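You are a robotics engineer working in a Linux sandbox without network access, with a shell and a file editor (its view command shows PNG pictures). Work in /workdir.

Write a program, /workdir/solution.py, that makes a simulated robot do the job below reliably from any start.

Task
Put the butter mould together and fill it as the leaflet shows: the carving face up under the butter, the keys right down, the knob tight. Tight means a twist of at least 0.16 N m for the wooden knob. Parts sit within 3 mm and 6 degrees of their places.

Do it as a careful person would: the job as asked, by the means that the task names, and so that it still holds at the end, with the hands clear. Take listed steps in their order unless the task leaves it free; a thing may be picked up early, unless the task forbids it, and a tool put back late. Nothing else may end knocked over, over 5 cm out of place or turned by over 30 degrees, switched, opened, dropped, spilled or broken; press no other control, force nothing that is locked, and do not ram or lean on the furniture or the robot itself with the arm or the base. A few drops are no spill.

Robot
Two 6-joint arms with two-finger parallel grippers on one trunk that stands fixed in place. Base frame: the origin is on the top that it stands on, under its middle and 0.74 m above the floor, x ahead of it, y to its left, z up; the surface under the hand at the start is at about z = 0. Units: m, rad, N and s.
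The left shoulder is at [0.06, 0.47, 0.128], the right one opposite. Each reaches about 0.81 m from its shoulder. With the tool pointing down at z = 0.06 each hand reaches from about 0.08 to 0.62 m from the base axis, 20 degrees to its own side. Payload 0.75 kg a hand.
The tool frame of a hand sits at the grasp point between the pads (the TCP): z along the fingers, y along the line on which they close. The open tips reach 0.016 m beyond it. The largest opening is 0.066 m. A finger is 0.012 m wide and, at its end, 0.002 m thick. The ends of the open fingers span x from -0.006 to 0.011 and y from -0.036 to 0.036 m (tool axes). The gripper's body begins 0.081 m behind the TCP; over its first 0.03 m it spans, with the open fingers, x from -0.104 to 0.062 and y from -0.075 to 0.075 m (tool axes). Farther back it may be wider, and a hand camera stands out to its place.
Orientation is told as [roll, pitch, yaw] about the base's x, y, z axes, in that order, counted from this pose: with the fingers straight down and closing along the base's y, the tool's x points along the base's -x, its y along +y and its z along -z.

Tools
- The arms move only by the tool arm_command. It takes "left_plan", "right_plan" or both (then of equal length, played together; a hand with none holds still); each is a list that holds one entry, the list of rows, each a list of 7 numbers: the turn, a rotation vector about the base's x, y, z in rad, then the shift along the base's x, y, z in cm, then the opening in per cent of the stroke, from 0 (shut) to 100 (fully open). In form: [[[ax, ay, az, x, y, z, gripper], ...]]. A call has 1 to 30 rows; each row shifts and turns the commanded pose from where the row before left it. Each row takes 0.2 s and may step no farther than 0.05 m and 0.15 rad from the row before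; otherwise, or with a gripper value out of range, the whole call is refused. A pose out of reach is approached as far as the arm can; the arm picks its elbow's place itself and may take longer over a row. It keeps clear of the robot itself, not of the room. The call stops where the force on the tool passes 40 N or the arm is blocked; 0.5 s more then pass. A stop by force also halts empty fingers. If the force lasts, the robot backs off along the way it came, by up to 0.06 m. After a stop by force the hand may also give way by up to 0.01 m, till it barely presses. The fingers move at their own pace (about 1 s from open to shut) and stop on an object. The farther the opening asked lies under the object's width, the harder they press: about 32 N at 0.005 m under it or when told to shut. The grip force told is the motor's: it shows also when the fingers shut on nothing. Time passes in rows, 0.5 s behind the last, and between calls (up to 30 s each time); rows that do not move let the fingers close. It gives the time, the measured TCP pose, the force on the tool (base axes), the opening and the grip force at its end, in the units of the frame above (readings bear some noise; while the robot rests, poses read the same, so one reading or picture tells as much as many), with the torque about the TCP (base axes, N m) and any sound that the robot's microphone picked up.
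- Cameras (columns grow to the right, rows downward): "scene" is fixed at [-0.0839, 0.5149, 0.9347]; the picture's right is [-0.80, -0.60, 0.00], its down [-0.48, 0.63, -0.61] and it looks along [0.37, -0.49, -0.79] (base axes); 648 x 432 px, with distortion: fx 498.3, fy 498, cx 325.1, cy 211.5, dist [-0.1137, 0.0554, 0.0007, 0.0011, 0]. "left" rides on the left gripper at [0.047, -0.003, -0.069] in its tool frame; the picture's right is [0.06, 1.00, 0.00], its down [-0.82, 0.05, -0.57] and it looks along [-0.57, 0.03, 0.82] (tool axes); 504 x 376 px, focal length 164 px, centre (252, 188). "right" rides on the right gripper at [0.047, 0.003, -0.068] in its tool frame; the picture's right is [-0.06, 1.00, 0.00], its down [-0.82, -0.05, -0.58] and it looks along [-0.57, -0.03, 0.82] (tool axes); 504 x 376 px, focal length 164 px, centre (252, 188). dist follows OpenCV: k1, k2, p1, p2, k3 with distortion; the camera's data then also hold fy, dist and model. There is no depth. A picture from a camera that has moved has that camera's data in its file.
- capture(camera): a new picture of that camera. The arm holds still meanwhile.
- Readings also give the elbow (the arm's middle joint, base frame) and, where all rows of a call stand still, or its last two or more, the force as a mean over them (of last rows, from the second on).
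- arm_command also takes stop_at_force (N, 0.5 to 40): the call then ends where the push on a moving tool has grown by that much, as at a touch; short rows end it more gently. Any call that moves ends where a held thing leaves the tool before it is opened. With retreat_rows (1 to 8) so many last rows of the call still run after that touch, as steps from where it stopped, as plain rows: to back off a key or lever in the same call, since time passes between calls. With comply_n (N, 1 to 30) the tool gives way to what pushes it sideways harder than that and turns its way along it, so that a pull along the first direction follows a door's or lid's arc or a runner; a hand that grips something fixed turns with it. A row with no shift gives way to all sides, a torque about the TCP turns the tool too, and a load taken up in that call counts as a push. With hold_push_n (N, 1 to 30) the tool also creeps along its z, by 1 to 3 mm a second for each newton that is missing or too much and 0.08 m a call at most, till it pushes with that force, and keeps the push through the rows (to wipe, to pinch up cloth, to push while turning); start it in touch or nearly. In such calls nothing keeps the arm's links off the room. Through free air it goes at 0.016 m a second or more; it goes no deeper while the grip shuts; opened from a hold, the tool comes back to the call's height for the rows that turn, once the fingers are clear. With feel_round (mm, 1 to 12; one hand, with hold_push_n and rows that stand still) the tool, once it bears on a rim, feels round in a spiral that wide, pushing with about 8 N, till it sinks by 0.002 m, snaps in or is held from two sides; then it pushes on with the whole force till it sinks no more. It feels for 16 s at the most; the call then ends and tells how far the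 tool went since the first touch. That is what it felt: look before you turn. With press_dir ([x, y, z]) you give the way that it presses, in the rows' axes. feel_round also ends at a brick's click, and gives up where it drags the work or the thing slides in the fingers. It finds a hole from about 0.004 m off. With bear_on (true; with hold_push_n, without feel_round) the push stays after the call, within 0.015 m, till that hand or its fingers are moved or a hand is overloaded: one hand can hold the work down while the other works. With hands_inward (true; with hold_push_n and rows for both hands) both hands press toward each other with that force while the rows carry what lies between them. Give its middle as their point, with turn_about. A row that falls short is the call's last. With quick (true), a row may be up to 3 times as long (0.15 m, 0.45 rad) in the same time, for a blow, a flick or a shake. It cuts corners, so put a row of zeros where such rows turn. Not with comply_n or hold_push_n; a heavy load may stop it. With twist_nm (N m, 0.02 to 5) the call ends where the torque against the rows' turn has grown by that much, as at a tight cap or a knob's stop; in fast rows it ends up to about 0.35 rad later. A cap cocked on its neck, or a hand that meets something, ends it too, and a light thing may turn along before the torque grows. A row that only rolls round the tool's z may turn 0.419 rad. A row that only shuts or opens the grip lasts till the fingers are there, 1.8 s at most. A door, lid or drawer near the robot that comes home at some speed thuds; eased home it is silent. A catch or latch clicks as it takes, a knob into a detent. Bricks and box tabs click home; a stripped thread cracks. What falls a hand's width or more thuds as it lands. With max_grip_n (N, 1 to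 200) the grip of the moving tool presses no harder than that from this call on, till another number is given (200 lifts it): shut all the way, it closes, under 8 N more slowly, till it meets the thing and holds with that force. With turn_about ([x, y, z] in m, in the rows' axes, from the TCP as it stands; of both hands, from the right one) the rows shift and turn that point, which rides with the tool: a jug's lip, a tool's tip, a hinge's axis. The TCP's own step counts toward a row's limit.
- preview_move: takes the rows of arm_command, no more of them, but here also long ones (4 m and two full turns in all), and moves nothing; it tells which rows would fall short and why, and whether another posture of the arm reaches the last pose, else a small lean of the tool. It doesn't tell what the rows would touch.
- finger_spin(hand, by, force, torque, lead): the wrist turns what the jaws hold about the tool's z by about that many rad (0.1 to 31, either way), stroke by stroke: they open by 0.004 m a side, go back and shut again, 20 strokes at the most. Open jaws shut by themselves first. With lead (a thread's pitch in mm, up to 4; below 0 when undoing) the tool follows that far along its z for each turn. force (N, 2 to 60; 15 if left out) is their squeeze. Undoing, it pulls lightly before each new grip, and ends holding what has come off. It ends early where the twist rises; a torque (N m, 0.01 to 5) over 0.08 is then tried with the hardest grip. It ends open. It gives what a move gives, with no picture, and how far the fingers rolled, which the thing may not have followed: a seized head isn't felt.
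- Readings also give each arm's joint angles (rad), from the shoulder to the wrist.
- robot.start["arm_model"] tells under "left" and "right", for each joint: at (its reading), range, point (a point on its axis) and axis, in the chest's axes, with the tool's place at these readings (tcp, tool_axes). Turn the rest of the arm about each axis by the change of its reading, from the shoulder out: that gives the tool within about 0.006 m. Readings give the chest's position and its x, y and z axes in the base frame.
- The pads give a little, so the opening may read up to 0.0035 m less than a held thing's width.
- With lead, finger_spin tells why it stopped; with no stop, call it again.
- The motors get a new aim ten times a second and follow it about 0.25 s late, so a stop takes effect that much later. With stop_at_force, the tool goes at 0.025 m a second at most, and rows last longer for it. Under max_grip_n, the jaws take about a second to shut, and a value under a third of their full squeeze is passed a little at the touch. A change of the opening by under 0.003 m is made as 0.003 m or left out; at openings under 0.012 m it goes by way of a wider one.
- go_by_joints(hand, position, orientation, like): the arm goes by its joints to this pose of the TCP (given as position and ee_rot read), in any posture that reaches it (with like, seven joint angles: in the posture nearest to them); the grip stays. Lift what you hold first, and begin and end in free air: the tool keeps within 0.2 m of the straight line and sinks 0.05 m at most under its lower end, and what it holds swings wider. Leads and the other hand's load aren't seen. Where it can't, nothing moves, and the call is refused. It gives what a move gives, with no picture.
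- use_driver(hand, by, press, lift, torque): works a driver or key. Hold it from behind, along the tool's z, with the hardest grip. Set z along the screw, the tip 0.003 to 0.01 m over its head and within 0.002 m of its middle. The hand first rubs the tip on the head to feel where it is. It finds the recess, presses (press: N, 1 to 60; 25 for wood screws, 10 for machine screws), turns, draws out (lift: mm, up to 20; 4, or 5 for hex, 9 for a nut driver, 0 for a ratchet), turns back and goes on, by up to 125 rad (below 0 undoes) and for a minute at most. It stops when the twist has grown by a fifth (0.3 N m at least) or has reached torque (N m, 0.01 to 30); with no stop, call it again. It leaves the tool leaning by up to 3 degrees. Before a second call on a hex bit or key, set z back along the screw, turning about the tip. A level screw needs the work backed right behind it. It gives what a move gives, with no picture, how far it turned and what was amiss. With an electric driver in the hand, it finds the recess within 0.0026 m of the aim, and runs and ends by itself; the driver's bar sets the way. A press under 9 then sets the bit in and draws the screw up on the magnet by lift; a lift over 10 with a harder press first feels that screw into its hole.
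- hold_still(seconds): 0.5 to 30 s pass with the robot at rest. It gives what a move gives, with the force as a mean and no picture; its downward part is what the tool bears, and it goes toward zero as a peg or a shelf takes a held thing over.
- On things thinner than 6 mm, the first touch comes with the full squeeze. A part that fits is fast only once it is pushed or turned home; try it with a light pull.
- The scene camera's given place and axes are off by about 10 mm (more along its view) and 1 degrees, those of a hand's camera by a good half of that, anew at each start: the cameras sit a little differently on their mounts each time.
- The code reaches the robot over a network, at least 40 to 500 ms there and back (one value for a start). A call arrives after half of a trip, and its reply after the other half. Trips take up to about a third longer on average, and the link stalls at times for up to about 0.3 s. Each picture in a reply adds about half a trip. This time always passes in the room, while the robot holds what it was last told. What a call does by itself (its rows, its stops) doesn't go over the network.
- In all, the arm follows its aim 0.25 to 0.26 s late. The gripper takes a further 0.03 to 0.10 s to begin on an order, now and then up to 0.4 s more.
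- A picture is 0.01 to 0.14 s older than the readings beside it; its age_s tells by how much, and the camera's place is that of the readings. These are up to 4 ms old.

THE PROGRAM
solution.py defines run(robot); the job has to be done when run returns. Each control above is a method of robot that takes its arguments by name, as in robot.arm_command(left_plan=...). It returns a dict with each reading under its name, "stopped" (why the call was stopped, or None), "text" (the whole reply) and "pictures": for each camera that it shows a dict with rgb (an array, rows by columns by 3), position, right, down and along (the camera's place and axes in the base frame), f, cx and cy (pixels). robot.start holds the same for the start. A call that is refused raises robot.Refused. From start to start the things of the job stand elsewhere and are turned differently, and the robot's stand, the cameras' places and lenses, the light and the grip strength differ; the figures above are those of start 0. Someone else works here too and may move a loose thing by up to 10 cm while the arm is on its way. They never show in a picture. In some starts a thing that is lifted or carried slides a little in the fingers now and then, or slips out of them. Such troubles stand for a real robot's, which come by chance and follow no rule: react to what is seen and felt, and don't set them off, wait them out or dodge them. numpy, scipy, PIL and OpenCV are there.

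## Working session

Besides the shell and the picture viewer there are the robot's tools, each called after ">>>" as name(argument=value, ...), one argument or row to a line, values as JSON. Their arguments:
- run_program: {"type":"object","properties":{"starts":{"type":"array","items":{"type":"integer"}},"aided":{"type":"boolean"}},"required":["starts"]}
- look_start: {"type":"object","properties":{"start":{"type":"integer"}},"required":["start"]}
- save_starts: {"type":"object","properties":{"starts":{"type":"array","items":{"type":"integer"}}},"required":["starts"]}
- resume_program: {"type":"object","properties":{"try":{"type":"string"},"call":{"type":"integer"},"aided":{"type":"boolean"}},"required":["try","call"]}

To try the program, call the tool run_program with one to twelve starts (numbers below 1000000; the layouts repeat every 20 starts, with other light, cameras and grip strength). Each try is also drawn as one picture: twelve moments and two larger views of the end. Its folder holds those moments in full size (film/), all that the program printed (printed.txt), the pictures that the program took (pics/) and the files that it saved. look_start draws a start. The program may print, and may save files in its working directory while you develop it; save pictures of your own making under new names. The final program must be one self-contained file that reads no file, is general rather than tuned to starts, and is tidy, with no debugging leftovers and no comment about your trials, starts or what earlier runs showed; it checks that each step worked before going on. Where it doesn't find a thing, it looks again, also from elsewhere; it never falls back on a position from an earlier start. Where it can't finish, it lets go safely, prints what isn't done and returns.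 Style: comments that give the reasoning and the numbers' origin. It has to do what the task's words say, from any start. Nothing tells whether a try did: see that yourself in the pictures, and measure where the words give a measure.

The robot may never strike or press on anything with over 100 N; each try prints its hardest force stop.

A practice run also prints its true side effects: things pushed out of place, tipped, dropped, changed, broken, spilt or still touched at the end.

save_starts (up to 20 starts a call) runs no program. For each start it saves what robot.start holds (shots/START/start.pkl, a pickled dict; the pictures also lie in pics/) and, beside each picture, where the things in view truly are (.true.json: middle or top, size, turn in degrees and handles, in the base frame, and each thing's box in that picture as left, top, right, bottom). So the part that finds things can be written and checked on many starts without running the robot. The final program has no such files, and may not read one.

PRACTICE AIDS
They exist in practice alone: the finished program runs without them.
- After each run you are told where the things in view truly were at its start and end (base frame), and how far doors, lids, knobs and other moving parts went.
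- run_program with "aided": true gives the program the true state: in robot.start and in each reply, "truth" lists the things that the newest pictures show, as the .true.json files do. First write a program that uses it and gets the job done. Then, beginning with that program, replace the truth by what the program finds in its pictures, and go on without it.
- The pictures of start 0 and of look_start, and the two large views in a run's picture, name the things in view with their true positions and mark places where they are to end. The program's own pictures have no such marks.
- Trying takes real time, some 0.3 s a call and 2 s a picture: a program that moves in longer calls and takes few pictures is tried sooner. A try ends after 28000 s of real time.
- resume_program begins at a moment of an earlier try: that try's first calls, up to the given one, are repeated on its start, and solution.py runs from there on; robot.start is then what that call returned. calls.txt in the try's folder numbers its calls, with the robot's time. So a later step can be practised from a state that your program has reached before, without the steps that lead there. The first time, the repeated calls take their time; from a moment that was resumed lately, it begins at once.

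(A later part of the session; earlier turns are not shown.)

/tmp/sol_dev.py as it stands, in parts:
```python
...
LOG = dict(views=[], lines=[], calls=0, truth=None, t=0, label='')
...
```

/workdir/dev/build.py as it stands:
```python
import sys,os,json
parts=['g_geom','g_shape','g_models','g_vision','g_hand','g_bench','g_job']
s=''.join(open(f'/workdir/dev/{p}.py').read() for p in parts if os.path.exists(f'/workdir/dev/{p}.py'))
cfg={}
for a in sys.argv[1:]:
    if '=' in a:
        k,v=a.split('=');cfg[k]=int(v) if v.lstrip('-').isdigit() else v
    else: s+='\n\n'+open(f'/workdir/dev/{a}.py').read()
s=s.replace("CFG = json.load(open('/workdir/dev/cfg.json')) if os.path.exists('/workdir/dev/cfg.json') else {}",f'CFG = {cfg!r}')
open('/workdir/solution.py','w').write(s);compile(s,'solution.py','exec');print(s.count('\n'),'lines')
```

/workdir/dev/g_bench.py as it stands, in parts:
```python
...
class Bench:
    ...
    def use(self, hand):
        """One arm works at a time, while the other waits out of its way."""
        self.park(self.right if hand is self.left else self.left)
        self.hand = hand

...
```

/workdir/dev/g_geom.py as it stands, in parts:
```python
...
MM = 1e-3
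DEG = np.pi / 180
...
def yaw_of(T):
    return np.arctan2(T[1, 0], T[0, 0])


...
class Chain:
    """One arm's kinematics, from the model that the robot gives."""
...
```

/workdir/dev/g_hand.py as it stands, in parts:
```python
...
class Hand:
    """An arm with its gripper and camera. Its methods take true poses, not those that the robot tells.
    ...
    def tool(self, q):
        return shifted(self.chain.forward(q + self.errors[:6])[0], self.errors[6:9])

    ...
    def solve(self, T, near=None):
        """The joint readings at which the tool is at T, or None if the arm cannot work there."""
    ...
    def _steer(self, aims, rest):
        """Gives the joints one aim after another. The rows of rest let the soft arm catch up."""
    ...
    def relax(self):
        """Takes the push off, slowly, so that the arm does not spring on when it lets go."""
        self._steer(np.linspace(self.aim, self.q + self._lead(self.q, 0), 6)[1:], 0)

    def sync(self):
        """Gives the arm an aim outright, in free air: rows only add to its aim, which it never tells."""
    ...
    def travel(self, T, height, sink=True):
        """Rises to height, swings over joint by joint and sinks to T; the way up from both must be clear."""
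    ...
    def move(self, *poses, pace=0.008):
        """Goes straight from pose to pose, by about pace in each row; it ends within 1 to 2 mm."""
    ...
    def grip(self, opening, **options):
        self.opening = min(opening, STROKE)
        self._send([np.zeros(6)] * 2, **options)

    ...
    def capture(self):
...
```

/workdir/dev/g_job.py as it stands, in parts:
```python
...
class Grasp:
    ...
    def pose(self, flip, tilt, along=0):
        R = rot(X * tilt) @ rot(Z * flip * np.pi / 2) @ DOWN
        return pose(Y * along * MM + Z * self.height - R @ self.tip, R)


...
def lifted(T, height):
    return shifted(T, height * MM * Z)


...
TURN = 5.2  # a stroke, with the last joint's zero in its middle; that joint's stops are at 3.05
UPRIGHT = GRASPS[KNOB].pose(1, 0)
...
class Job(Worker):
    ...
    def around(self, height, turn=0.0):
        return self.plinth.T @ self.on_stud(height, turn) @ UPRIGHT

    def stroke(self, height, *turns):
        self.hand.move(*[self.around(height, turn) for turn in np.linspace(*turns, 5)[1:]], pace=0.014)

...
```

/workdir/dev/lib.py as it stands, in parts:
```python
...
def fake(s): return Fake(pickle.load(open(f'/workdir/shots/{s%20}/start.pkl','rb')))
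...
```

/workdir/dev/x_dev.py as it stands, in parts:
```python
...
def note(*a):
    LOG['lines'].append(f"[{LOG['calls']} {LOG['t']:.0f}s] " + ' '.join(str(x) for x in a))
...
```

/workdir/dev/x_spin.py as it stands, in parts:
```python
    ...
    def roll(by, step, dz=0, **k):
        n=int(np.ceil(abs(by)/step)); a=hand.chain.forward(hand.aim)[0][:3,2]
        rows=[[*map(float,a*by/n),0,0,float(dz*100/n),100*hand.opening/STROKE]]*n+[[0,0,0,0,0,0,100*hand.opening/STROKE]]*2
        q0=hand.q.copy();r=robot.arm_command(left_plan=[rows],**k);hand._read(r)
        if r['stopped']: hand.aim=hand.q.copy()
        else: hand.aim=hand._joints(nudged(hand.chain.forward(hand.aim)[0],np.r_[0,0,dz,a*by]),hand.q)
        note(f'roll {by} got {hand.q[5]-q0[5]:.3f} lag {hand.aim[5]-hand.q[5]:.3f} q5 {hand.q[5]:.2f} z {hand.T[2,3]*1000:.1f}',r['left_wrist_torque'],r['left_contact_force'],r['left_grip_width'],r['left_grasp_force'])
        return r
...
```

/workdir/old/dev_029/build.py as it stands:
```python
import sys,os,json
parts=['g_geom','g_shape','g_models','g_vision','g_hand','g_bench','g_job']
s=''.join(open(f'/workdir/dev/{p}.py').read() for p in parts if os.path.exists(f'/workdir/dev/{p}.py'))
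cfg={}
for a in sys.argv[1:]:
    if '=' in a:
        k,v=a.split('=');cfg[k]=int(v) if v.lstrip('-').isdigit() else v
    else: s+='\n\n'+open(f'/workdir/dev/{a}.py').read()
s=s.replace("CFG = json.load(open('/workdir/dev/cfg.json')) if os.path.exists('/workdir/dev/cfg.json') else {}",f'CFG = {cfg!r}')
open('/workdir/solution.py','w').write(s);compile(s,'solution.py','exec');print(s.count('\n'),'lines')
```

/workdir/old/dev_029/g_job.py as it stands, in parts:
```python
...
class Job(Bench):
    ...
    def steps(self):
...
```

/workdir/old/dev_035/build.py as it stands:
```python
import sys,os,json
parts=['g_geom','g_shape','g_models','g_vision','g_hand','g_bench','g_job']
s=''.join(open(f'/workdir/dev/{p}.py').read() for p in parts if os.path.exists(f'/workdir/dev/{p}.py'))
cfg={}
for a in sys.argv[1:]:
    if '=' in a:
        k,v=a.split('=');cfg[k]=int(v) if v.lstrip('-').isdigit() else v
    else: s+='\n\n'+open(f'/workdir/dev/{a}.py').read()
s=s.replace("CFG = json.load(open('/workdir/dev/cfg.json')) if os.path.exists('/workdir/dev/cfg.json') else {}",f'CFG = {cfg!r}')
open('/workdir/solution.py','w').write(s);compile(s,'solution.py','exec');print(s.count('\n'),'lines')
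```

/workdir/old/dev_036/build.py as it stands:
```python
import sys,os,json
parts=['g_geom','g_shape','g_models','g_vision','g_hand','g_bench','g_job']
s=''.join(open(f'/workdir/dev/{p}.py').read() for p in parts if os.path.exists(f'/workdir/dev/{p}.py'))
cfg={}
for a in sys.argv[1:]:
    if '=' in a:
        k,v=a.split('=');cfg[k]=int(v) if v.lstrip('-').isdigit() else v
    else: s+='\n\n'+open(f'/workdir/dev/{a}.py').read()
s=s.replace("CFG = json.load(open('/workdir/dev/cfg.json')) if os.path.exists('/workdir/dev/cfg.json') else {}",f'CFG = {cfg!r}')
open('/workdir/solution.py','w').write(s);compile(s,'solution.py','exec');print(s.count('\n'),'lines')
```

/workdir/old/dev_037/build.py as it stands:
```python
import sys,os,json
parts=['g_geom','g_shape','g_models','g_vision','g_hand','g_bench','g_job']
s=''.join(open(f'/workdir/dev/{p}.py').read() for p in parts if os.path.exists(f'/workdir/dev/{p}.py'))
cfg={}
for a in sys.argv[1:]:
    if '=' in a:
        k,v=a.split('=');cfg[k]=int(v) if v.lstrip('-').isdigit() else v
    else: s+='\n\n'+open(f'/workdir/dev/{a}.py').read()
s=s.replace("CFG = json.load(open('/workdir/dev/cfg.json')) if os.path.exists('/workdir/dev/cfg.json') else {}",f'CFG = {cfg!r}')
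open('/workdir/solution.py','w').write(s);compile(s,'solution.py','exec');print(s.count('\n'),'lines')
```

View /workdir/pics/a.png

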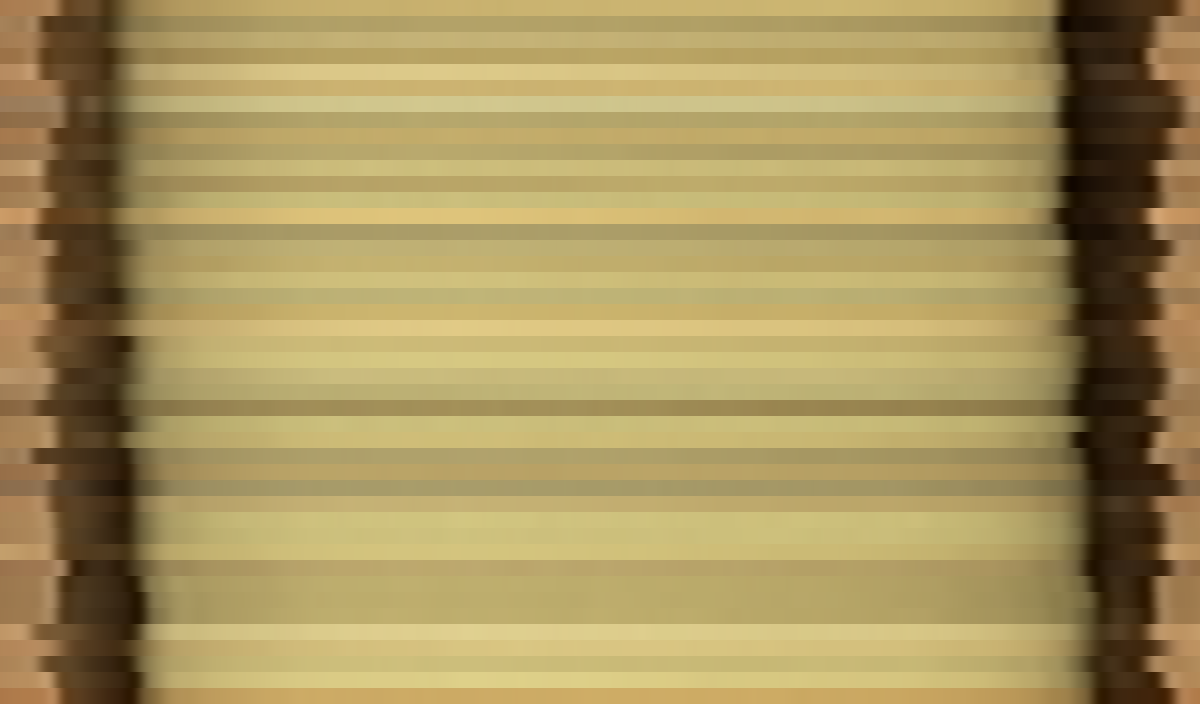

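```bash
cd /workdir && export OMP_NUM_THREADS=1 OPENBLAS_NUM_THREADS=1 && awk '/===== .* knob/{f=1} f' runs/041_start61/log.txt | grep -v "^      \(en\|si\|ke\|ca\|bu\)" | cut -c1-190 | sed -n 1,150p | awk '/thread/{f=1} f' | head -90
```

```text
[570 1052s] thread True [ 0.07 -0.04  6.02] [('presser', [0.331, 0.018, 0.094]), ('wooden', [0.331, 0.018, 0.127])]
[570 1052s] entered [0.72 1.08 0.  ]
[571 1054s] grip 52 -> 51.7 0.0
[573 1064s] move l off [-0.78 -0.48 -2.17] [-0.11 -0.08 -0.13] q2 0.88 tw -0.03 w 51.7
[574 1064s] look#164 0.81 left [-0.13 -0.09  0.15  2.21  1.39  1.38]
      mould 0.83 at [-3.87  2.23  1.1 ]
      pr [ 0.68  0.57  0.47 -0.18  0.08 -1.43]
      kn [-0.71  0.01  0.99 -0.03  0.    0.  ]
[575 1066s] move l off [-1.26  1.51 -1.01] [-0.2   0.07  0.24] q2 0.88 tw -0.00 w 51.7
[576 1068s] grip 0 -> 34.5 11.4
[578 1078s] move l off [-1.34 -0.6  -0.89] [ 0.13 -0.2   0.48] q2 0.86 tw 0.03 w 34.5
[579 1080s] grip 52 -> 51.7 0.1
[581 1089s] move l off [ 0.24  0.24 -2.54] [-0.03  0.02  0.24] q2 0.87 tw -0.03 w 51.7
[582 1089s]    true wooden [0.332, 0.018, 0.126] -103.0 0;
[582 1089s] look#165 0.77 left [ 0.06 -0.19  0.52 -0.17 -2.81  2.67]
      mould 0.84 at [-3.77  2.17  1.22]
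      pr [ 1.01  0.05  0.03 -0.01  0.11 -0.16]
      kn [ 0.04 -0.61 -0.01  0.    0.01 -0.  ]
[583 1091s] move l off [-0.06  0.09 -2.59] [-0.07 -0.12  0.03] q2 0.87 tw -0.03 w 51.7
[584 1093s] grip 0 -> 34.5 11.9
[586 1103s] move l off [-1.28 -0.87 -2.57] [ 0.12 -0.16  0.03] q2 0.87 tw 0.03 w 34.5
[587 1104s] grip 52 -> 51.7 0.0
[589 1114s] move l off [ 0.08  0.41 -1.92] [-0.01  0.11 -0.02] q2 0.86 tw -0.05 w 51.7
```

```bash
cd /workdir && for r in runs/041_* runs/038_*; do echo -n "$r "; awk '/thread True/{f=1} f' $r/log.txt | grep "move . off" | awk '{print}' | sed -E 's/.*move (.) off \[ *([-0-9.]+) +([-0-9.]+) +([-0-9.]+) *\].*q2 ([0-9.]+).*/\4/' | head -22 | awk '{printf "%.1f ",$1}'; awk '/thread True/{f=1} f' $r/log.txt | grep -m1 -o "move . \|q2 [0-9.]*" | tr '\n' ' '; echo; done
```

```text
runs/041_start43 2.5 0.2 0.6 -0.9 -3.5 0.7 -2.5 0.3 1.0 0.4 0.3 2.0 -0.3 -0.7 0.9 1.1 0.0 0.6 0.8 0.6 0.2 0.3 move l  q2 0.83 
runs/041_start44 3.0 -0.1 3.4 -0.8 -0.6 0.5 -0.3 -1.7 0.0 0.2 0.4 -1.7 2.0 1.5 0.4 0.0 -2.3 -0.9 -0.1 -0.9 -0.4 -1.1 move l  q2 0.86 
runs/041_start47 0.3 2.3 1.9 -1.0 -0.4 -0.4 -1.6 -1.4 -0.6 1.3 -1.3 -0.4 -0.7 -2.1 -0.2 2.5 -1.0 0.8 0.3 -0.1 1.5 1.1 move r  q2 1.27 
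runs/041_start48 -2.2 -1.0 0.2 -0.8 -0.8 0.9 -2.1 -1.7 0.8 -2.9 -3.0 -1.3 -2.6 -3.1 0.4 -3.6 -3.2 -1.4 -3.1 -3.2 -3.1 -3.6 move l  q2 0.94 
runs/041_start51 -2.6 -0.1 0.3 0.3 0.4 0.2 1.3 -4.0 -0.3 -0.8 -0.3 -0.7 0.1 0.1 0.4 1.0 0.8 0.4 0.6 0.6 0.6 0.6 move l  q2 1.23 
runs/041_start53 -0.8 -0.1 -0.1 0.1 0.5 0.8 1.7 -0.3 -0.6 1.1 1.9 0.1 0.7 1.7 0.1 2.5 4.1 4.5 4.3 4.6 4.8 4.7 move l  q2 0.81 
runs/041_start61 -2.2 -1.0 -0.9 -2.5 -2.6 -2.6 -1.9 -2.0 -1.9 -6.3 -9.3 -2.5 -7.5 -2.2 -3.4 0.3 0.7 -2.8 move l  q2 0.88 
runs/041_start70 2.5 3.0 1.8 2.8 0.2 -0.5 1.8 -1.5 -1.9 2.3 -1.1 3.6 3.5 0.3 0.8 5.1 -0.7 -0.3 0.6 0.1 -0.4 2.4 move l  q2 0.77 
runs/041_start72 3.1 -0.1 -3.3 -0.4 -0.5 -2.9 1.2 -0.5 0.1 -3.3 -3.1 -3.3 5.7 0.4 -3.1 0.5 1.2 1.6 1.4 1.5 1.6 1.5 move l  q2 0.95 
runs/041_start79 1.5 -0.2 0.4 1.5 1.2 1.4 -0.3 0.8 2.6 -0.4 -0.2 1.6 0.1 -0.5 -0.4 -0.1 0.7 0.8 0.9 0.8 0.9 0.7 move r  q2 1.30 
runs/038_start40 0.3 0.8 1.9 -0.2 0.3 0.2 -0.0 -4.5 1.3 -0.6 -2.4 -0.3 0.9 -0.1 0.1 -0.3 -0.3 -0.2 -0.1 -0.1 0.1 0.5 move r  q2 1.27 
runs/038_start41 
runs/038_start42 -0.2 -2.6 -1.0 -0.1 0.3 0.2 1.0 -2.0 -2.2 2.8 -1.0 0.0 -1.0 -0.2 0.8 1.3 0.2 0.6 0.7 0.8 2.1 0.5 move l  q2 0.73 
runs/038_start45 -0.1 -0.2 0.2 -0.3 -0.1 -0.5 -0.5 -1.9 -0.4 -0.1 -0.7 0.0 -0.8 -1.3 -1.3 -0.0 0.4 -0.8 -0.6 -1.0 -0.5 -0.4 move l  q2 0.94 
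runs/038_start46 3.7 0.8 0.2 0.3 -2.6 -1.1 1.7 -2.8 -1.1 4.5 -1.1 0.5 1.0 -3.1 -0.3 3.4 -1.1 -0.8 -0.5 -1.1 -0.1 -0.5 move l  q2 0.88 
runs/038_start49 -1.2 -0.9 0.7 -0.3 1.2 1.1 0.2 0.0 -0.0 0.0 -2.2 0.8 -1.3 0.6 1.6 -1.2 -2.0 -1.0 -0.5 -0.7 -0.3 -0.6 move r  q2 1.25 
runs/038_start50 
runs/038_start52 
runs/038_start54 -1.4 -1.3 -1.4 -2.4 -2.6 -0.4 -1.6 -2.2 -0.8 -1.9 -1.9 -1.0 -3.5 -2.8 -0.6 -3.3 -3.3 -2.7 -2.9 -2.8 -2.5 -3.1 move r  q2 1.31 
runs/038_start58 -2.7 2.0 -0.0 -1.3 -0.6 -0.3 1.7 0.2 -0.4 1.1 1.9 -1.9 -2.1 1.6 -0.0 0.1 2.7 4.2 4.4 4.1 4.0 4.2 move l  q2 0.79 
runs/038_start59 
runs/038_start76 -1.0 -2.4 -0.9 -0.1 -2.6 -0.9 -0.4 0.2 -0.1 0.8 0.2 1.6 -1.4 -1.0 1.1 -1.1 -0.3 0.8 -0.5 -0.2 0.9 0.2 move l  q2 1.12 awk: fatal: cannot open file `runs/038_start41/log.txt' for reading: No such file or directory
awk: fatal: cannot open file `runs/038_start41/log.txt' for reading: No such file or directory
awk: fatal: cannot open file `runs/038_start50/log.txt' for reading: No such file or directory
awk: fatal: cannot open file `runs/038_start50/log.txt' for reading: No such file or directory
awk: fatal: cannot open file `runs/038_start52/log.txt' for reading: No such file or directory
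awk: fatal: cannot open file `runs/038_start52/log.txt' for reading: No such file or directory
awk: fatal: cannot open file `runs/038_start59/log.txt' for reading: No such file or directory
awk: fatal: cannot open file `runs/038_start59/log.txt' for reading: No such file or directory
```

```bash
cd /workdir && awk '/thread True/{f=1} f' runs/041_start61/log.txt | cut -c1-200 | sed -n 22,80p; grep -n "true" runs/041_start61/log.txt | tail -22 | cut -c1-220
```

```text
[579 1080s] grip 52 -> 51.7 0.1
[581 1089s] move l off [ 0.24  0.24 -2.54] [-0.03  0.02  0.24] q2 0.87 tw -0.03 w 51.7
[582 1089s]    true wooden [0.332, 0.018, 0.126] -103.0 0;
[582 1089s] look#165 0.77 left [ 0.06 -0.19  0.52 -0.17 -2.81  2.67]
      mould 0.84 at [-3.77  2.17  1.22]
      si [ 0.26  0.07 -0.05  1.06  0.89  0.01]
      si [-0.39  0.15  0.02  0.59 -0.99 -0.2 ]
      ke [ 0.01  0.06  0.01 -0.28 -0.02  0.07]
      ke [ 0.17  0.06  0.01 -0.64  0.42  0.11]
      ke [ 0.49  0.06  0.06  0.5   0.86 -0.13]
      ke [-0.52 -0.2   0.08 -0.18 -1.   -0.08]
      en [ 0.08 -0.2   0.03  0.1  -0.33 -0.19]
      en [-0.06  0.11 -0.03 -0.56 -0.1  -0.17]
      ca [ 0.  0. -0.  0.  0.  0.]
      bu [ 0.  0. -0.  0.  0.  0.]
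      pr [ 1.01  0.05  0.03 -0.01  0.11 -0.16]
      kn [ 0.04 -0.61 -0.01  0.    0.01 -0.  ]
[583 1091s] move l off [-0.06  0.09 -2.59] [-0.07 -0.12  0.03] q2 0.87 tw -0.03 w 51.7
[584 1093s] grip 0 -> 34.5 11.9
[586 1103s] move l off [-1.28 -0.87 -2.57] [ 0.12 -0.16  0.03] q2 0.87 tw 0.03 w 34.5
[587 1104s] grip 52 -> 51.7 0.0
[589 1114s] move l off [ 0.08  0.41 -1.92] [-0.01  0.11 -0.02] q2 0.86 tw -0.05 w 51.7
[590 1114s]    true wooden [0.332, 0.017, 0.125] -40.0 0;
[590 1114s] look#166 0.81 left [-0.09 -0.05  0.15  0.08 -2.65  2.39]
      mould 0.83 at [-3.84  2.35  1.12]
      si [ 0.24  0.06 -0.05  1.06  0.89  0.12]
      si [-0.45  0.16  0.02  0.54 -1.08 -0.14]
      ke [-0.03  0.04  0.01 -0.17 -0.09  0.  ]
      ke [ 0.2   0.02 -0.   -0.5   0.45  0.06]
      ke [ 0.43 -0.14  0.07  0.25  0.68  0.46]
      ke [-0.73  0.18  0.09  0.86 -1.06  0.01]
      en [-0.15 -0.    0.06  0.31 -0.05 -0.26]
      en [-0.08  0.06 -0.04 -0.44 -0.16 -0.29]
      ca [ 0.  0. -0.  0.  0.  0.]
      bu [ 0.  0. -0.  0. -0.  0.]
      pr [ 0.98 -0.16 -0.18  0.01  0.09 -0.14]
      kn [-0.02 -0.9  -0.01  0.04  0.06 -0.  ]
[591 1116s] move l off [ 0.58  0.07 -2.03] [-0.   -0.08  0.08] q2 0.86 tw -0.01 w 51.7
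[592 1117s] grip 0 -> 34.8 11.9
[594 1127s] move l off [-1.92 -0.37 -1.87] [-0.1  -0.12  0.09] q2 0.88 tw 0.07 w 34.8
[595 1129s] grip 52 -> 51.7 0.0
[597 1139s] move l off [ 0.65  0.58 -6.26] [ 0.07  0.09 -0.16] q2 0.88 tw -0.03 w 51.7
[598 1139s]    true wooden [0.331, 0.018, 0.124] 24.0 0;
[598 1139s] look#167 0.80 left [ 0.04 -0.51 -0.03  0.65  0.99  2.13]
      mould 0.84 at [-3.88  2.14  1.21]
      si [ 0.29  0.04 -0.03  0.63  1.02 -0.17]
      si [-0.3   0.15  0.    0.46 -0.9  -0.29]
      ke [ 0.03  0.21  0.04 -0.95  0.07  0.03]
      ke [-0.31  0.15  0.05 -0.9  -0.67  0.  ]
      ke [ 0.66  0.11  0.08  0.14  1.02 -0.07]
      ke [-0.48 -0.19  0.1  -0.57 -0.84 -0.08]
      en [-0.08 -0.12 -0.03 -0.21 -0.02 -0.54]
      en [ 0.04  0.2  -0.02 -0.9   0.03 -0.13]
      ca [ 0.  0. -0.  0.  0.  0.]
      bu [ 0.  0. -0.  0. -0.  0.]
      pr [ 0.6  -0.8   0.49 -0.15 -0.04 -0.39]
      kn [-0.3  -0.12 -0.49 -0.03 -0.    0.  ]
[599 1140s] move l off [-0.28  0.7  -9.27] [0.35 0.41 0.21] q2 0.89 tw 0.00 w 51.7
[600 1142s] grip 0 -> 34.8 11.6
1039:[480 856s]    true presser [0.328, 0.017, 0.155] -89.0 10;
1047:[482 859s]    true presser [0.33, 0.02, 0.119] -89.0 9;
1061:[490 870s]    true presser [0.332, 0.018, 0.109] -89.0 9;
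1071:[492 874s]    true walnut [0.281, -0.044, 0.066] 91.0 2; presser [0.33, 0.014, 0.095] -89.0 1;
1080:[494 876s]    true presser [0.331, 0.017, 0.093] -89.0 0;
1132:[509 909s]    true wooden [0.473, -0.26, 0.06] -90.0 0;
1136:[511 916s]    true wooden [0.196, 0.022, 0.159] -44.0 13;
1145:[513 922s]    true wooden [0.194, 0.016, 0.046] -45.0 0;
1154:[515 925s]    true wooden [0.195, 0.016, 0.026] -45.0 0;
1165:[519 930s]    true wooden [0.195, 0.016, 0.017] -44.0 0;
1179:[530 958s]    true wooden [0.191, 0.083, 0.017] -48.0 0;
1219:[552 1015s]    true wooden [0.191, 0.085, 0.049] -48.0 1;
1223:[555 1027s]    true wooden [0.33, 0.018, 0.158] 133.0 1;
1240:[559 1032s]    true wooden [0.33, 0.018, 0.136] 132.0 1;
1255:[567 1041s]    true wooden [0.331, 0.018, 0.128] 132.0 0;
1264:[570 1052s]    true wooden [0.331, 0.018, 0.127] -166.0 0;
1295:[582 1089s]    true wooden [0.332, 0.018, 0.126] -103.0 0;
1315:[590 1114s]    true wooden [0.332, 0.017, 0.125] -40.0 0;
1335:[598 1139s]    true wooden [0.331, 0.018, 0.124] 24.0 0;
1355:[606 1164s]    true presser [0.329, 0.016, 0.103] -95.0 11; wooden [0.333, 0.02, 0.132] 92.0 11;
1375:[614 1189s]    true mould [0.325, 0.011, 0.011] -86.0 0; end [0.329, -0.049, 0.049] -86.0 2; side [0.359, 0.012, 0.053] 94.0 0; end [0.321, 0.068, 0.049] -86.0 1; side [0.291, 0.007, 0.053] -86.0 0; walnut [0.371, 0
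1398:[621 1206s]    true presser [0.308, -0.001, 0.106] -138.0 0; wooden [0.308, -0.001, 0.134] 161.0 0;
```

```bash
cd /workdir && ls runs/041_start61 | head; sed -n '592,604p' runs/041_start61/calls.txt | cut -c1-400; awk '/thread True/{f=1} f' runs/041_start61/log.txt | grep -v "^      " | cut -c1-200 | sed -n 26,44p
```

```text
calls.txt
checks.pkl
film
film.png
log.txt
pics
printed.txt
solution.py
views.pkl
592 1117.4 s arm_command
593 1124.2 s arm_command
594 1127.2 s arm_command
595 1128.8 s arm_command
596 1135.5 s arm_command
597 1138.6 s arm_command
598 1138.7 s capture
599 1140.3 s arm_command
600 1142.4 s arm_command
601 1149.0 s arm_command
602 1152.1 s arm_command
603 1154.2 s arm_command
604 1160.8 s arm_command
[598 1139s] look#167 0.80 left [ 0.04 -0.51 -0.03  0.65  0.99  2.13]
[599 1140s] move l off [-0.28  0.7  -9.27] [0.35 0.41 0.21] q2 0.89 tw 0.00 w 51.7
[600 1142s] grip 0 -> 34.8 11.6
[602 1152s] move l off [-0.22  1.06 -2.49] [-0.14 -0.18  0.15] q2 0.90 tw 0.09 w 34.1
[603 1154s] grip 52 -> 52.1 0.1
[605 1164s] move l off [ 1.    0.98 -7.53] [ 0.3   0.12 -0.03] q2 0.89 tw -0.02 w 52.1
[606 1164s]    true presser [0.329, 0.016, 0.103] -95.0 11; wooden [0.333, 0.02, 0.132] 92.0 11;
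[606 1164s] look#168 0.60 left [-0.21  0.24 -0.25  1.27 -1.25  1.95]
[607 1166s] move l off [ 0.38  0.35 -2.18] [-0.09 -0.06  0.25] q2 0.87 tw -0.00 w 52.1
[608 1168s] grip 0 -> 35.0 12.3
[610 1178s] move l off [-2.41 -1.1  -3.39] [0.06 0.1  0.38] q2 0.87 tw 0.12 w 32.1
[611 1179s] grip 52 -> 52.1 0.0
[613 1189s] move l off [2.07 2.18 0.28] [-0.36 -0.24  0.13] q2 0.88 tw -0.03 w 52.1
[614 1189s]    true mould [0.325, 0.011, 0.011] -86.0 0; end [0.329, -0.049, 0.049] -86.0 2; side [0.359, 0.012, 0.053] 94.0 0; end [0.321, 0.068, 0.049] -86.0 1; side [0.291, 0.007, 0.053] -86.0 0; w
[614 1189s] look#169 0.30 left [ 0.  0.  0. -0. -0. -0.]
[614 1189s] wide plinth 0.00 to 0.44 at [-5.6  -3.49 -0.   -0.   -0.01  1.79]
[615 1192s] move l off [1.89 3.72 0.67] [-0.09 -0.24  0.09] q2 0.88 tw -0.12 w 52.1
[616 1195s] grip 0 -> 0.0 20.1
[616 1195s] TROUBLE the knob is not on the stud
```

```bash
cd /workdir && cp -r dev old/dev_041 && cat runs/041_start61/printed.txt | cut -c1-600 | tail -5; cat > dev/x_sink.py <<'EOF'
def _sink():
    def screw(job, seat):
        hand = job.left; job.use(hand); hand.opening = 0.052
        routes = [lifted(seat, 28) @ pose(yaw=yaw * DEG) for yaw in range(0, 360, 30)]
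        q, above = max(((hand.solve(job.plinth.T @ T @ UPRIGHT), T) for T in routes), key=lambda p: 0 if p[0] is None else p[0][2])
        job.stud = seat @ pose(yaw=yaw_of(above) + TURN / 2 - hand.sign * q[5])
        steer, send = Hand._steer, Hand._send
        def _st(s, aims, rest):
            q0 = s.q; steer(s, aims, rest); A = np.array(aims)
            note('   moved', (s.q - q0)[:5] * 1e3, 'aim-q', (s.aim - s.q)[:5] * 1e3, 'shoulder aims', ((A[:, 1] - q0[1]) * 1e3)[::max(1, len(A) // 10)].round(), 'F', LOG['reply']['left_contact_force'])
        Hand._steer = _st
        hand.sync(); hand.travel(job.around(50), job.ceiling)
        for k in range(8):
            if k == 6: hand.sync(); note('sync', (hand.aim - hand.q)[:5] * 1e3)
            hand.move(job.around(40 - k)); hand.grip(0, max_grip_n=12); job.stroke(39.5 - k, 0, TURN); hand.grip(0.052); job.stroke(39 - k, TURN, 0); hand.capture()
        raise Stop
    Job.screw_knob = screw
    adv = Job.advance
    def advance(job):
        job.lost = []; job.reviewed = True
        screw(job, job.steps[-1][1])
    Job.advance = advance
_sink()
EOF
grep -n "=====" runs/041_start61/log.txt | tail -12
```

```text
Trouble: the knob was not found.
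Trouble: the knob was not found.
Trouble: the knob was not found.
Trouble: the knob was not found.
0:survey@0 1:end@43 2:end@76 3:carved@108 4:side@137 5:side@210 6:key@268 7:key@311 8:key@353 9:key@393 10:butter@435 11:presser@468 12:knob@500 ! 13:search@533 14:review@541 15:knob@543 ! 16:search@619 ! 17:search@672 ! 18:search@726 ! 19:search@780 ! 20:search@834 ! 21:search@888 ! 22:search@942 t 2130 cpu 272
930:[435 776s] ===== 10 butter
1024:[468 832s] ===== 11 presser
1119:[500 889s] ===== 12 knob
1185:[533 962s] ===== 13 search
1193:[541 991s] ===== 14 review
1208:[543 998s] ===== 15 knob
1396:[619 1200s] ===== 16 search
1471:[672 1353s] ===== 17 search
1546:[726 1509s] ===== 18 search
1621:[780 1666s] ===== 19 search
1696:[834 1822s] ===== 20 search
1771:[888 1978s] ===== 21 search
```

```bash
cd /workdir && python3 dev/build.py x_dev x_sink resume=041_start61 first=1
```

```text
2064 lines
```

>>> resume_program(
  try="041_start61",
  call=43,
  aided=true,
)

```text
start 61: the program ran to its end; ended at 323 s after 68 calls; force stops 0; side effects: none; picture: runs/042_start61/film.png
truly, at the start (base frame, m): mould plinth middle [0.335, 0.015, 0.011], turned -90.0 degrees; end board middle [0.302, 0.25, 0.045], turned -90.0 degrees; side board middle [0.262, 0.38, 0.041], turned -90.0 degrees; end board middle [0.302, 0.18, 0.045], turned -90.0 degrees; side board middle [0.347, 0.38, 0.041], turned -90.0 degrees; walnut key middle [0.25, -0.155, 0.046], turned -90.0 degrees; walnut key middle [0.25, -0.215, 0.046], turned -90.0 degrees; walnut key middle [0.25, -0.275, 0.046], turned -90.0 degrees; walnut key middle [0.25, -0.335, 0.046], turned -90.0 degrees; carved block middle [0.453, 0.277, 0.016], turned 24.0 degrees; butter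 block middle [0.365, -0.195, 0.029], turned -90.0 degrees; presser plate middle [0.334, -0.331, 0.032], turned -70.0 degrees; wooden knob middle [0.472, -0.26, 0.027], turned -90.0 degrees; butter board middle [0.362, -0.28, 0.016], turned -90.0 degrees; mould board middle [0.362, 0.31, 0.011], turned -90.0 degrees; butter mould leaflet middle [0.636, 0.022, 0.133], turned -90.0 degrees
truly, at the end (base frame, m): mould plinth middle [0.335, 0.015, 0.011], turned -90.0 degrees; end board middle [0.302, 0.25, 0.045], turned -90.0 degrees; side board middle [0.262, 0.38, 0.041], turned -90.0 degrees; end board middle [0.302, 0.18, 0.045], turned -90.0 degrees; side board middle [0.347, 0.38, 0.041], turned -90.0 degrees; walnut key middle [0.25, -0.155, 0.046], turned -90.0 degrees; walnut key middle [0.25, -0.215, 0.046], turned -90.0 degrees; walnut key middle [0.25, -0.275, 0.046], turned -90.0 degrees; walnut key middle [0.25, -0.335, 0.046], turned -90.0 degrees; carved block middle [0.453, 0.277, 0.016], turned 24.0 degrees; butter block middle [0.365, -0.195, 0.029], turned -90.0 degrees; presser plate middle [0.334, -0.331, 0.032], turned -70.0 degrees; wooden knob middle [0.472, -0.26, 0.027], turned -90.0 degrees; butter mould leaflet middle [0.636, 0.022, 0.133], turned -90.0 degrees; butter board middle [0.362, -0.28, 0.016], turned -90.0 degrees; mould board middle [0.362, 0.31, 0.011], turned -90.0 degrees
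1:end@43 t 323 cpu 2
```

```bash
cd /workdir && cut -c1-230 runs/042_start61/log.txt | sed -E 's/ +/ /g; s/\[[0-9]+ [0-9]+s\]//' | grep -v grip | head -70
```

```text
 ===== 1 end board
 travel r off [ 1.17 0.51 -0.06] [ 0.1 -0.3 0.02] q2 2.10 tw -0.06 w 66.0
 moved [ 1011.35 1277.36 -1525.93 17.33 299.59] aim-q [ -0.69 3.88 -30.81 2.79 14. ] shoulder aims [ 6. 46. 123. 233. 368. 521. 681. 838. 984. 1107. 1202. 1261. 1281.] F [-8.9, 13.7, -6.4]
 travel l off [-2.55 -0.94 -0.37] [-0.13 -0.03 -0.12] q2 0.57 tw -0.05 w 51.9
 moved [ 0.12 -15.16 75.31 -1.4 -56.23] aim-q [ -4.82 -41.79 -17.42 0.66 6.84] shoulder aims [-51. -57.] F [11.0, -17.2, 5.6]
 move l off [-1.98 -1.43 -4.18] [ 0.11 0.02 -0.05] q2 0.64 tw -0.01 w 51.9
 moved [-1.9 14.87 3.09 0.49 -8.22] aim-q [ -0.06 -20.29 -16.2 2.2 9.84] shoulder aims [-21. -1. 4. 5. 5. 5. 3. 1. -1. -4.] F [1.5, -2.3, 0.6]
 move l off [ 0.33 -0.97 -7.29] [0.32 0.14 0.18] q2 0.65 tw 0.01 w 0.7
 moved [ -1.38 -6.22 -19.65 -0.04 13.95] aim-q [ 2.27 -41.41 -2.54 -1.61 -1.38] shoulder aims [-30. -49. -51. -50. -48. -47. -47. -47. -48. -48.] F [3.7, -5.0, -0.5]
 move l off [ 0.38 -0.42 2.48] [-0.29 -0.1 0.07] q2 0.62 tw 0.01 w 52.4
 true mould [0.636, 0.022, 0.133] -90.0 0;
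 moved [ 2.78 16.27 -18.04 -0.58 8.41] aim-q [ 2.09 -20.02 16.03 -0.13 -12.21] shoulder aims [-4.] F [-9.5, 14.6, -5.6]
 move l off [ 0.29 -1.41 -1.2 ] [ 0.11 0.07 -0.03] q2 0.61 tw -0.02 w 52.4
 moved [ -3.09 -13.57 12.76 0.62 -6.41] aim-q [ 0.26 -48.91 16.37 3.03 -13.84] shoulder aims [-36. -54. -60. -60. -60. -61. -61. -61. -62. -62.] F [-3.3, 5.3, -5.3]
 move l off [ 0.7 -0.79 1.92] [-0.17 -0.18 0.09] q2 0.62 tw 0.03 w 0.0
 moved [ 0.56 -7.2 10.72 1.04 -6.55] aim-q [ 1.46 -40.22 -0.04 -1. -3.51] shoulder aims [-30. -45. -50. -49. -48. -47. -47. -47. -48. -48.] F [5.4, -8.6, 2.8]
 move l off [-0.01 -1.06 2.11] [-0.4 -0.16 -0.05] q2 0.63 tw -0.03 w 52.4
 moved [ 2.81 12.06 -24.83 -0.87 19.34] aim-q [ 2.28 -12.63 9.64 -0.68 -12.21] shoulder aims [-1.] F [-3.9, 6.3, -1.2]
 move l off [-0.28 -0.44 2.53] [-0. 0.02 -0.03] q2 0.61 tw -0.02 w 52.4
 moved [ -1.41 -11.21 15.95 3.89 -12.69] aim-q [ 0.57 -47.7 14.48 -0.07 -12.46] shoulder aims [-34. -52. -56. -57. -57. -57. -57. -58. -58. -59.] F [8.7, -14.0, 3.6]
 move l off [-0.04 -1.23 2.01] [-0.3 -0.05 0.09] q2 0.63 tw 0.03 w 0.0
 moved [ 2.52 -6.05 10.23 -4.8 -8.06] aim-q [ -0.73 -36.54 -3.7 -0.18 0.44] shoulder aims [-31. -42. -45. -44. -43. -42. -42. -42. -43. -43.] F [7.9, -13.3, 4.5]
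 move l off [-0.37 -1.58 1.73] [-0.4 -0.33 -0.18] q2 0.64 tw -0.04 w 51.7
 moved [ 1.56 5.48 -13.26 -1.82 10.91] aim-q [-0.49 -6.24 -1.92 4.87 -1.32] shoulder aims [-1.] F [-4.4, 7.9, -3.0]
 move l off [-0.06 -0.8 2.6 ] [-0.18 -0.32 0.18] q2 0.63 tw -0.03 w 51.7
 moved [ -1.98 -10.18 16.26 -3.88 -17.22] aim-q [ 1.02 -43.05 8.48 -0.72 -8.16] shoulder aims [-28. -43. -51. -51. -51. -51. -52. -52. -53. -53.] F [2.4, -5.5, 0.7]
 move l off [ 0.65 -0.65 2.76] [-0.36 -0.28 0.25] q2 0.64 tw -0.01 w 0.0
 moved [0.26 1.27 1.66 1.17 6.59] aim-q [ 1.66 -16.05 -1.43 -0.49 -2.32] shoulder aims [-26. -23. -18. -16. -15. -14. -14. -14. -15. -15.] F [-3.4, 5.6, -2.1]
 move l off [-0.55 0.14 0.93] [-0. 0.07 -0.05] q2 0.65 tw -0.00 w 52.1
 moved [ 1.59 7.2 -17.26 0.07 4.86] aim-q [ 1.71 -14.8 7.62 0.39 -14.13] shoulder aims [-8.] F [-8.4, 14.2, -6.1]
 move l off [ 0.08 -0.9 2.27] [-0.17 -0.1 0.01] q2 0.63 tw -0.02 w 52.1
 moved [ -1.43 -12.04 34.03 -1.7 -16.01] aim-q [ 1.7 -40.75 -4.82 0.51 -7.5 ] shoulder aims [-30. -45. -51. -51. -51. -51. -51. -52. -52. -53.] F [-1.0, 1.7, -4.6]
 move l off [-0.31 1.08 0.06] [0.14 0.04 0.06] q2 0.66 tw 0.03 w 0.0
 moved [ 1.01 4.21 -20.05 0.29 11.23] aim-q [ 0.7 -12.63 1.46 1.42 -8.08] shoulder aims [-24. -19. -13. -10. -8. -7. -7. -8. -8. -9.] F [-6.5, 10.1, -4.3]
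 move l off [-0.41 -0.39 2.97] [-0.12 -0.1 0.06] q2 0.64 tw -0.02 w 52.4
 moved [ 1.37 7.88 -6.53 -0.95 0.06] aim-q [ 0.13 -14.83 10.65 2.35 -12.13] shoulder aims [-7.] F [-5.6, 10.4, -3.5]
 move l off [-0.11 -0.97 0.35] [-0. -0.1 0.06] q2 0.64 tw -0.00 w 52.4
 moved [ 0.01 -7.88 12.91 2.03 -9.41] aim-q [ 0.82 -44.49 3.78 0.14 -9. ] shoulder aims [-30. -47. -51. -50. -50. -50. -51. -51. -52. -52.] F [0.7, -0.7, -2.3]
 move l off [-0.52 -0.37 0.58] [-0.08 0.02 0.35] q2 0.66 tw 0.03 w 0.0
 moved [ 0.49 -1.76 -3.43 -2.34 -1.32] aim-q [ -0.29 -26.54 14.14 2.84 -11.19] shoulder aims [-27. -30. -30. -29. -28. -27. -27. -28. -28. -28.] F [6.1, -8.1, 4.2]
 move l off [ 0.4 -1.43 5.88] [-0.57 -0.5 0.05] q2 0.64 tw -0.02 w 51.9
 sync [ 1.05 -30.21 -3.68 -0.36 -0.86]
 moved [-0.08 -2.69 13.14 2.97 -7.54] aim-q [ -0.99 -23.89 1.23 1.94 1.73] shoulder aims [-27.] F [4.5, -7.0, 3.9]
 move l off [-0.37 -1.59 1.13] [-0.4 -0.22 0.04] q2 0.66 tw -0.02 w 51.9
 moved [ 0.02 -4.85 17.07 -7.76 -18.42] aim-q [ -0.03 -36.89 -9.48 1.09 3.31] shoulder aims [-24. -25. -31. -33. -33. -33. -34. -36. -38. -40.] F [7.9, -13.1, 4.7]
 move l off [ 0.27 -0.48 -2.28] [ 0.01 -0.21 0.16] q2 0.68 tw 0.02 w 0.0
 moved [-1.24 -3.06 -3.63 2.42 5.27] aim-q [ 0.81 -14.53 -19.46 1.93 7.92] shoulder aims [-24. -21. -20. -18. -17. -16. -17. -17. -18. -18.] F [4.5, -6.6, 3.2]
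 move l off [-0.29 -0.01 -0.13] [-0.11 -0.05 -0.19] q2 0.67 tw -0.01 w 52.1
 moved [ 0.64 8.08 -14.54 -2.26 9.59] aim-q [ 1.87 -8.14 -8.15 1.83 -0.09] shoulder aims [-0.] F [0.8, -1.2, 2.1]
 move l off [ 0.21 0.06 -0.27] [ 0.11 -0.04 0.05] q2 0.66 tw -0.00 w 52.1
 moved [ 1.29 -8.46 23.86 -9.08 -24.72] aim-q [ 1.38 -41.4 -12.22 2.15 6.58] shoulder aims [-25. -31. -44. -47. -47. -47. -48. -49. -49. -50.] F [8.5, -13.7, 4.4]
 move l off [ 0.81 -0.4 -2.46] [-0.05 -0.32 0.21] q2 0.69 tw 0.01 w 0.0
 moved [-1.72 9.62 -9.06 5.22 8.74] aim-q [ 2.22 -17.11 -17.79 1. 8.16] shoulder aims [-23. -14. -10. -8. -7. -6. -6. -7. -7. -8.] F [-4.2, 6.9, -4.1]
 move l off [ 0.23 -0.41 -5.52] [0.28 0.3 0.16] q2 0.68 tw -0.04 w 51.7
```

```bash
cd /workdir && export OMP_NUM_THREADS=1 OPENBLAS_NUM_THREADS=1 && sed -n '/^class Chain/,$p' dev/g_geom.py; python3 - <<'EOF'
exec(open('/workdir/dev/lib.py').read())
np.set_printoptions(precision=4)
for s in (1,2,3):
  for side in ('left','right'):
    c=Chain(fake(s).start,side)
    print(side,np.cross(c.tool[:3,3]-c.point[5],c.axis[5])/MM,np.cross(c.tool[:3,2],c.axis[5])*1e3)
print(fake(1).start['arm_model']['left'])
EOF
```

```text
class Chain:
    """One arm's kinematics, from the model that the robot gives."""
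    USED = [0, 1, 3, 4, 5, 6]  # the third of the seven listed joints has no travel

    def __init__(self, start, side):
        model = start["arm_model"][side]
        chest = np.array([0, 0, start["chest position"][2]])
        self.at = np.array(model["at"])[self.USED]
        self.range = np.array(model["range"])[self.USED]
        self.point = np.array(model["point"])[self.USED] + chest
        self.axis = unit(np.array(model["axis"])[self.USED])
        axes = Rotation.from_matrix(np.array(model["tool_axes"]).T).as_matrix()
        self.tool = pose(model["tcp"] + chest, axes)

    def forward(self, q):
        """The tool's pose and its Jacobian (rows: shift, then turn)."""
        T, axes, points = np.eye(4), [], []
        for a, c, angle in zip(self.axis, self.point, q - self.at):
            axes.append(T[:3, :3] @ a)
            points.append(apply(T, c))
            R = rot(a * angle)
            T = T @ pose(c - R @ c, R)
        T = T @ self.tool
        return T, np.c_[np.cross(axes, T[:3, 3] - points), axes].T

    def inverse(self, T, q):
        """The joint angles near q that put the tool at T, or None."""
        for _ in range(25):
            now, J = self.forward(q)
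            miss = gap(T, now)
            if norm(miss[:3]) < 1e-5 and norm(miss[3:]) < 1e-4:
                return q
            step = np.linalg.solve(J.T @ J + 1e-5 * np.eye(6), J.T @ miss)
            q = q + step * min(1.0, 0.35 / np.abs(step).max())
        return None
left [ 0.0734 -0.0981 -0.0015] [ 0.0065 -0.7078 -0.0062]
right [-0.0216  0.1261 -0.001 ] [ 0.0046  0.7543 -0.0074]
left [-0.0651 -0.1076 -0.0002] [-0.0038 -0.7972 -0.0055]
right [-0.0121  0.0746 -0.0006] [ 0.0024  0.7546 -0.0073]
left [ 0.0404 -0.0646 -0.001 ] [ 0.0038 -0.7544 -0.0077]
right [ 0.0784  0.0506 -0.0011] [ 0.002   0.8032 -0.0078]
{'at': [0.89134, 0.22497, 0.0, 1.23098, 0.00105, 1.69768, 0.8889], 'range': [[-3.05433, 3.05433], [-1.81514, 1.22173], [0.0, 0.0], [0.03491, 3.10669], [-3.05433, 3.05433], [-1.8326, 2.19911], [-3.05433, 3.05433]], 'point': [[0.06, 0.47, -0.048], [0.06, 0.47, 0.0], [0.06, 0.47, 0.0], [0.1385, 0.3728, 0.2792], [0.2634, 0.2182, 0.3021], [0.3258, 0.1409, 0.3136], [0.3249, 0.1418, 0.2088]], 'axis': [[0.0, 0.0, -1.0], [0.7779, 0.6283, 0.0], [0.0, 0.0, 0.0], [0.7779, 0.6283, 0.0], [-0.6242, 0.7728, -0.1146], [0.778, 0.6282, -0.0011], [0.0084, -0.0087, 0.9999]], 'slides': [False, False, False, False, False, False, False], 'tcp': [0.3242, 0.1427, 0.1138], 'tool_axes': [[-1.0, 0.0017, 0.0077], [0.0018, 1.0, 0.0087], [-0.0077, 0.0087, -0.9999]]}
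```

```bash
cd /workdir && python3 - <<'EOF'
s=open('dev/x_sink.py').read()
a=s.index("        for k in range(8):");b=s.index("        raise Stop")
s=s[:a]+'''        def roll(angle):
            hand._steer(np.linspace(hand.aim, hand.aim + np.eye(6)[5] * angle * way, 38)[1:], 2)
            note('rolled off', (hand.T - goal)[:3, 3] / MM)
        way = np.sign(hand.chain.axis[5] @ hand.chain.tool[:3, 2])
        for k in range(8):
            goal = job.around(30 - 2 * k)
            for _ in range(2): hand.move(goal)
            if k % 2: hand.relax(); note('relaxed off', (hand.T - goal)[:3, 3] / MM)
            hand.grip(0, max_grip_n=12); roll(TURN); hand.grip(0.052); roll(-TURN); hand.capture()
'''+s[b:]
open('dev/x_sink.py','w').write(s)
EOF
python3 dev/build.py x_dev x_sink resume=041_start61 first=1
```

```text
2070 lines
```

>>> resume_program(
  try="041_start61",
  call=43,
  aided=true,
)

```text
start 61: the program ran to its end; ended at 329 s after 79 calls; force stops 0; side effects: none; picture: runs/043_start61/film.png
truly, at the start (base frame, m): mould plinth middle [0.335, 0.015, 0.011], turned -90.0 degrees; end board middle [0.302, 0.25, 0.045], turned -90.0 degrees; side board middle [0.262, 0.38, 0.041], turned -90.0 degrees; end board middle [0.302, 0.18, 0.045], turned -90.0 degrees; side board middle [0.347, 0.38, 0.041], turned -90.0 degrees; walnut key middle [0.25, -0.155, 0.046], turned -90.0 degrees; walnut key middle [0.25, -0.215, 0.046], turned -90.0 degrees; walnut key middle [0.25, -0.275, 0.046], turned -90.0 degrees; walnut key middle [0.25, -0.335, 0.046], turned -90.0 degrees; carved block middle [0.453, 0.277, 0.016], turned 24.0 degrees; butter block middle [0.365, -0.195, 0.029], turned -90.0 degrees; presser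 plate middle [0.334, -0.331, 0.032], turned -70.0 degrees; wooden knob middle [0.472, -0.26, 0.027], turned -90.0 degrees; butter board middle [0.362, -0.28, 0.016], turned -90.0 degrees; mould board middle [0.362, 0.31, 0.011], turned -90.0 degrees; butter mould leaflet middle [0.636, 0.022, 0.133], turned -90.0 degrees
truly, at the end (base frame, m): mould plinth middle [0.335, 0.015, 0.011], turned -90.0 degrees; end board middle [0.302, 0.25, 0.045], turned -90.0 degrees; side board middle [0.262, 0.38, 0.041], turned -90.0 degrees; end board middle [0.302, 0.18, 0.045], turned -90.0 degrees; side board middle [0.347, 0.38, 0.041], turned -90.0 degrees; walnut key middle [0.25, -0.155, 0.046], turned -90.0 degrees; walnut key middle [0.25, -0.215, 0.046], turned -90.0 degrees; walnut key middle [0.25, -0.275, 0.046], turned -90.0 degrees; walnut key middle [0.25, -0.335, 0.046], turned -90.0 degrees; carved block middle [0.453, 0.277, 0.016], turned 24.0 degrees; butter block middle [0.365, -0.195, 0.029], turned -90.0 degrees; presser plate middle [0.334, -0.331, 0.032], turned -70.0 degrees; wooden knob middle [0.472, -0.26, 0.027], turned -90.0 degrees; butter mould leaflet middle [0.636, 0.022, 0.133], turned -90.0 degrees; butter board middle [0.362, -0.28, 0.016], turned -90.0 degrees; mould board middle [0.362, 0.31, 0.011], turned -90.0 degrees
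1:end@43 t 329 cpu 2
```

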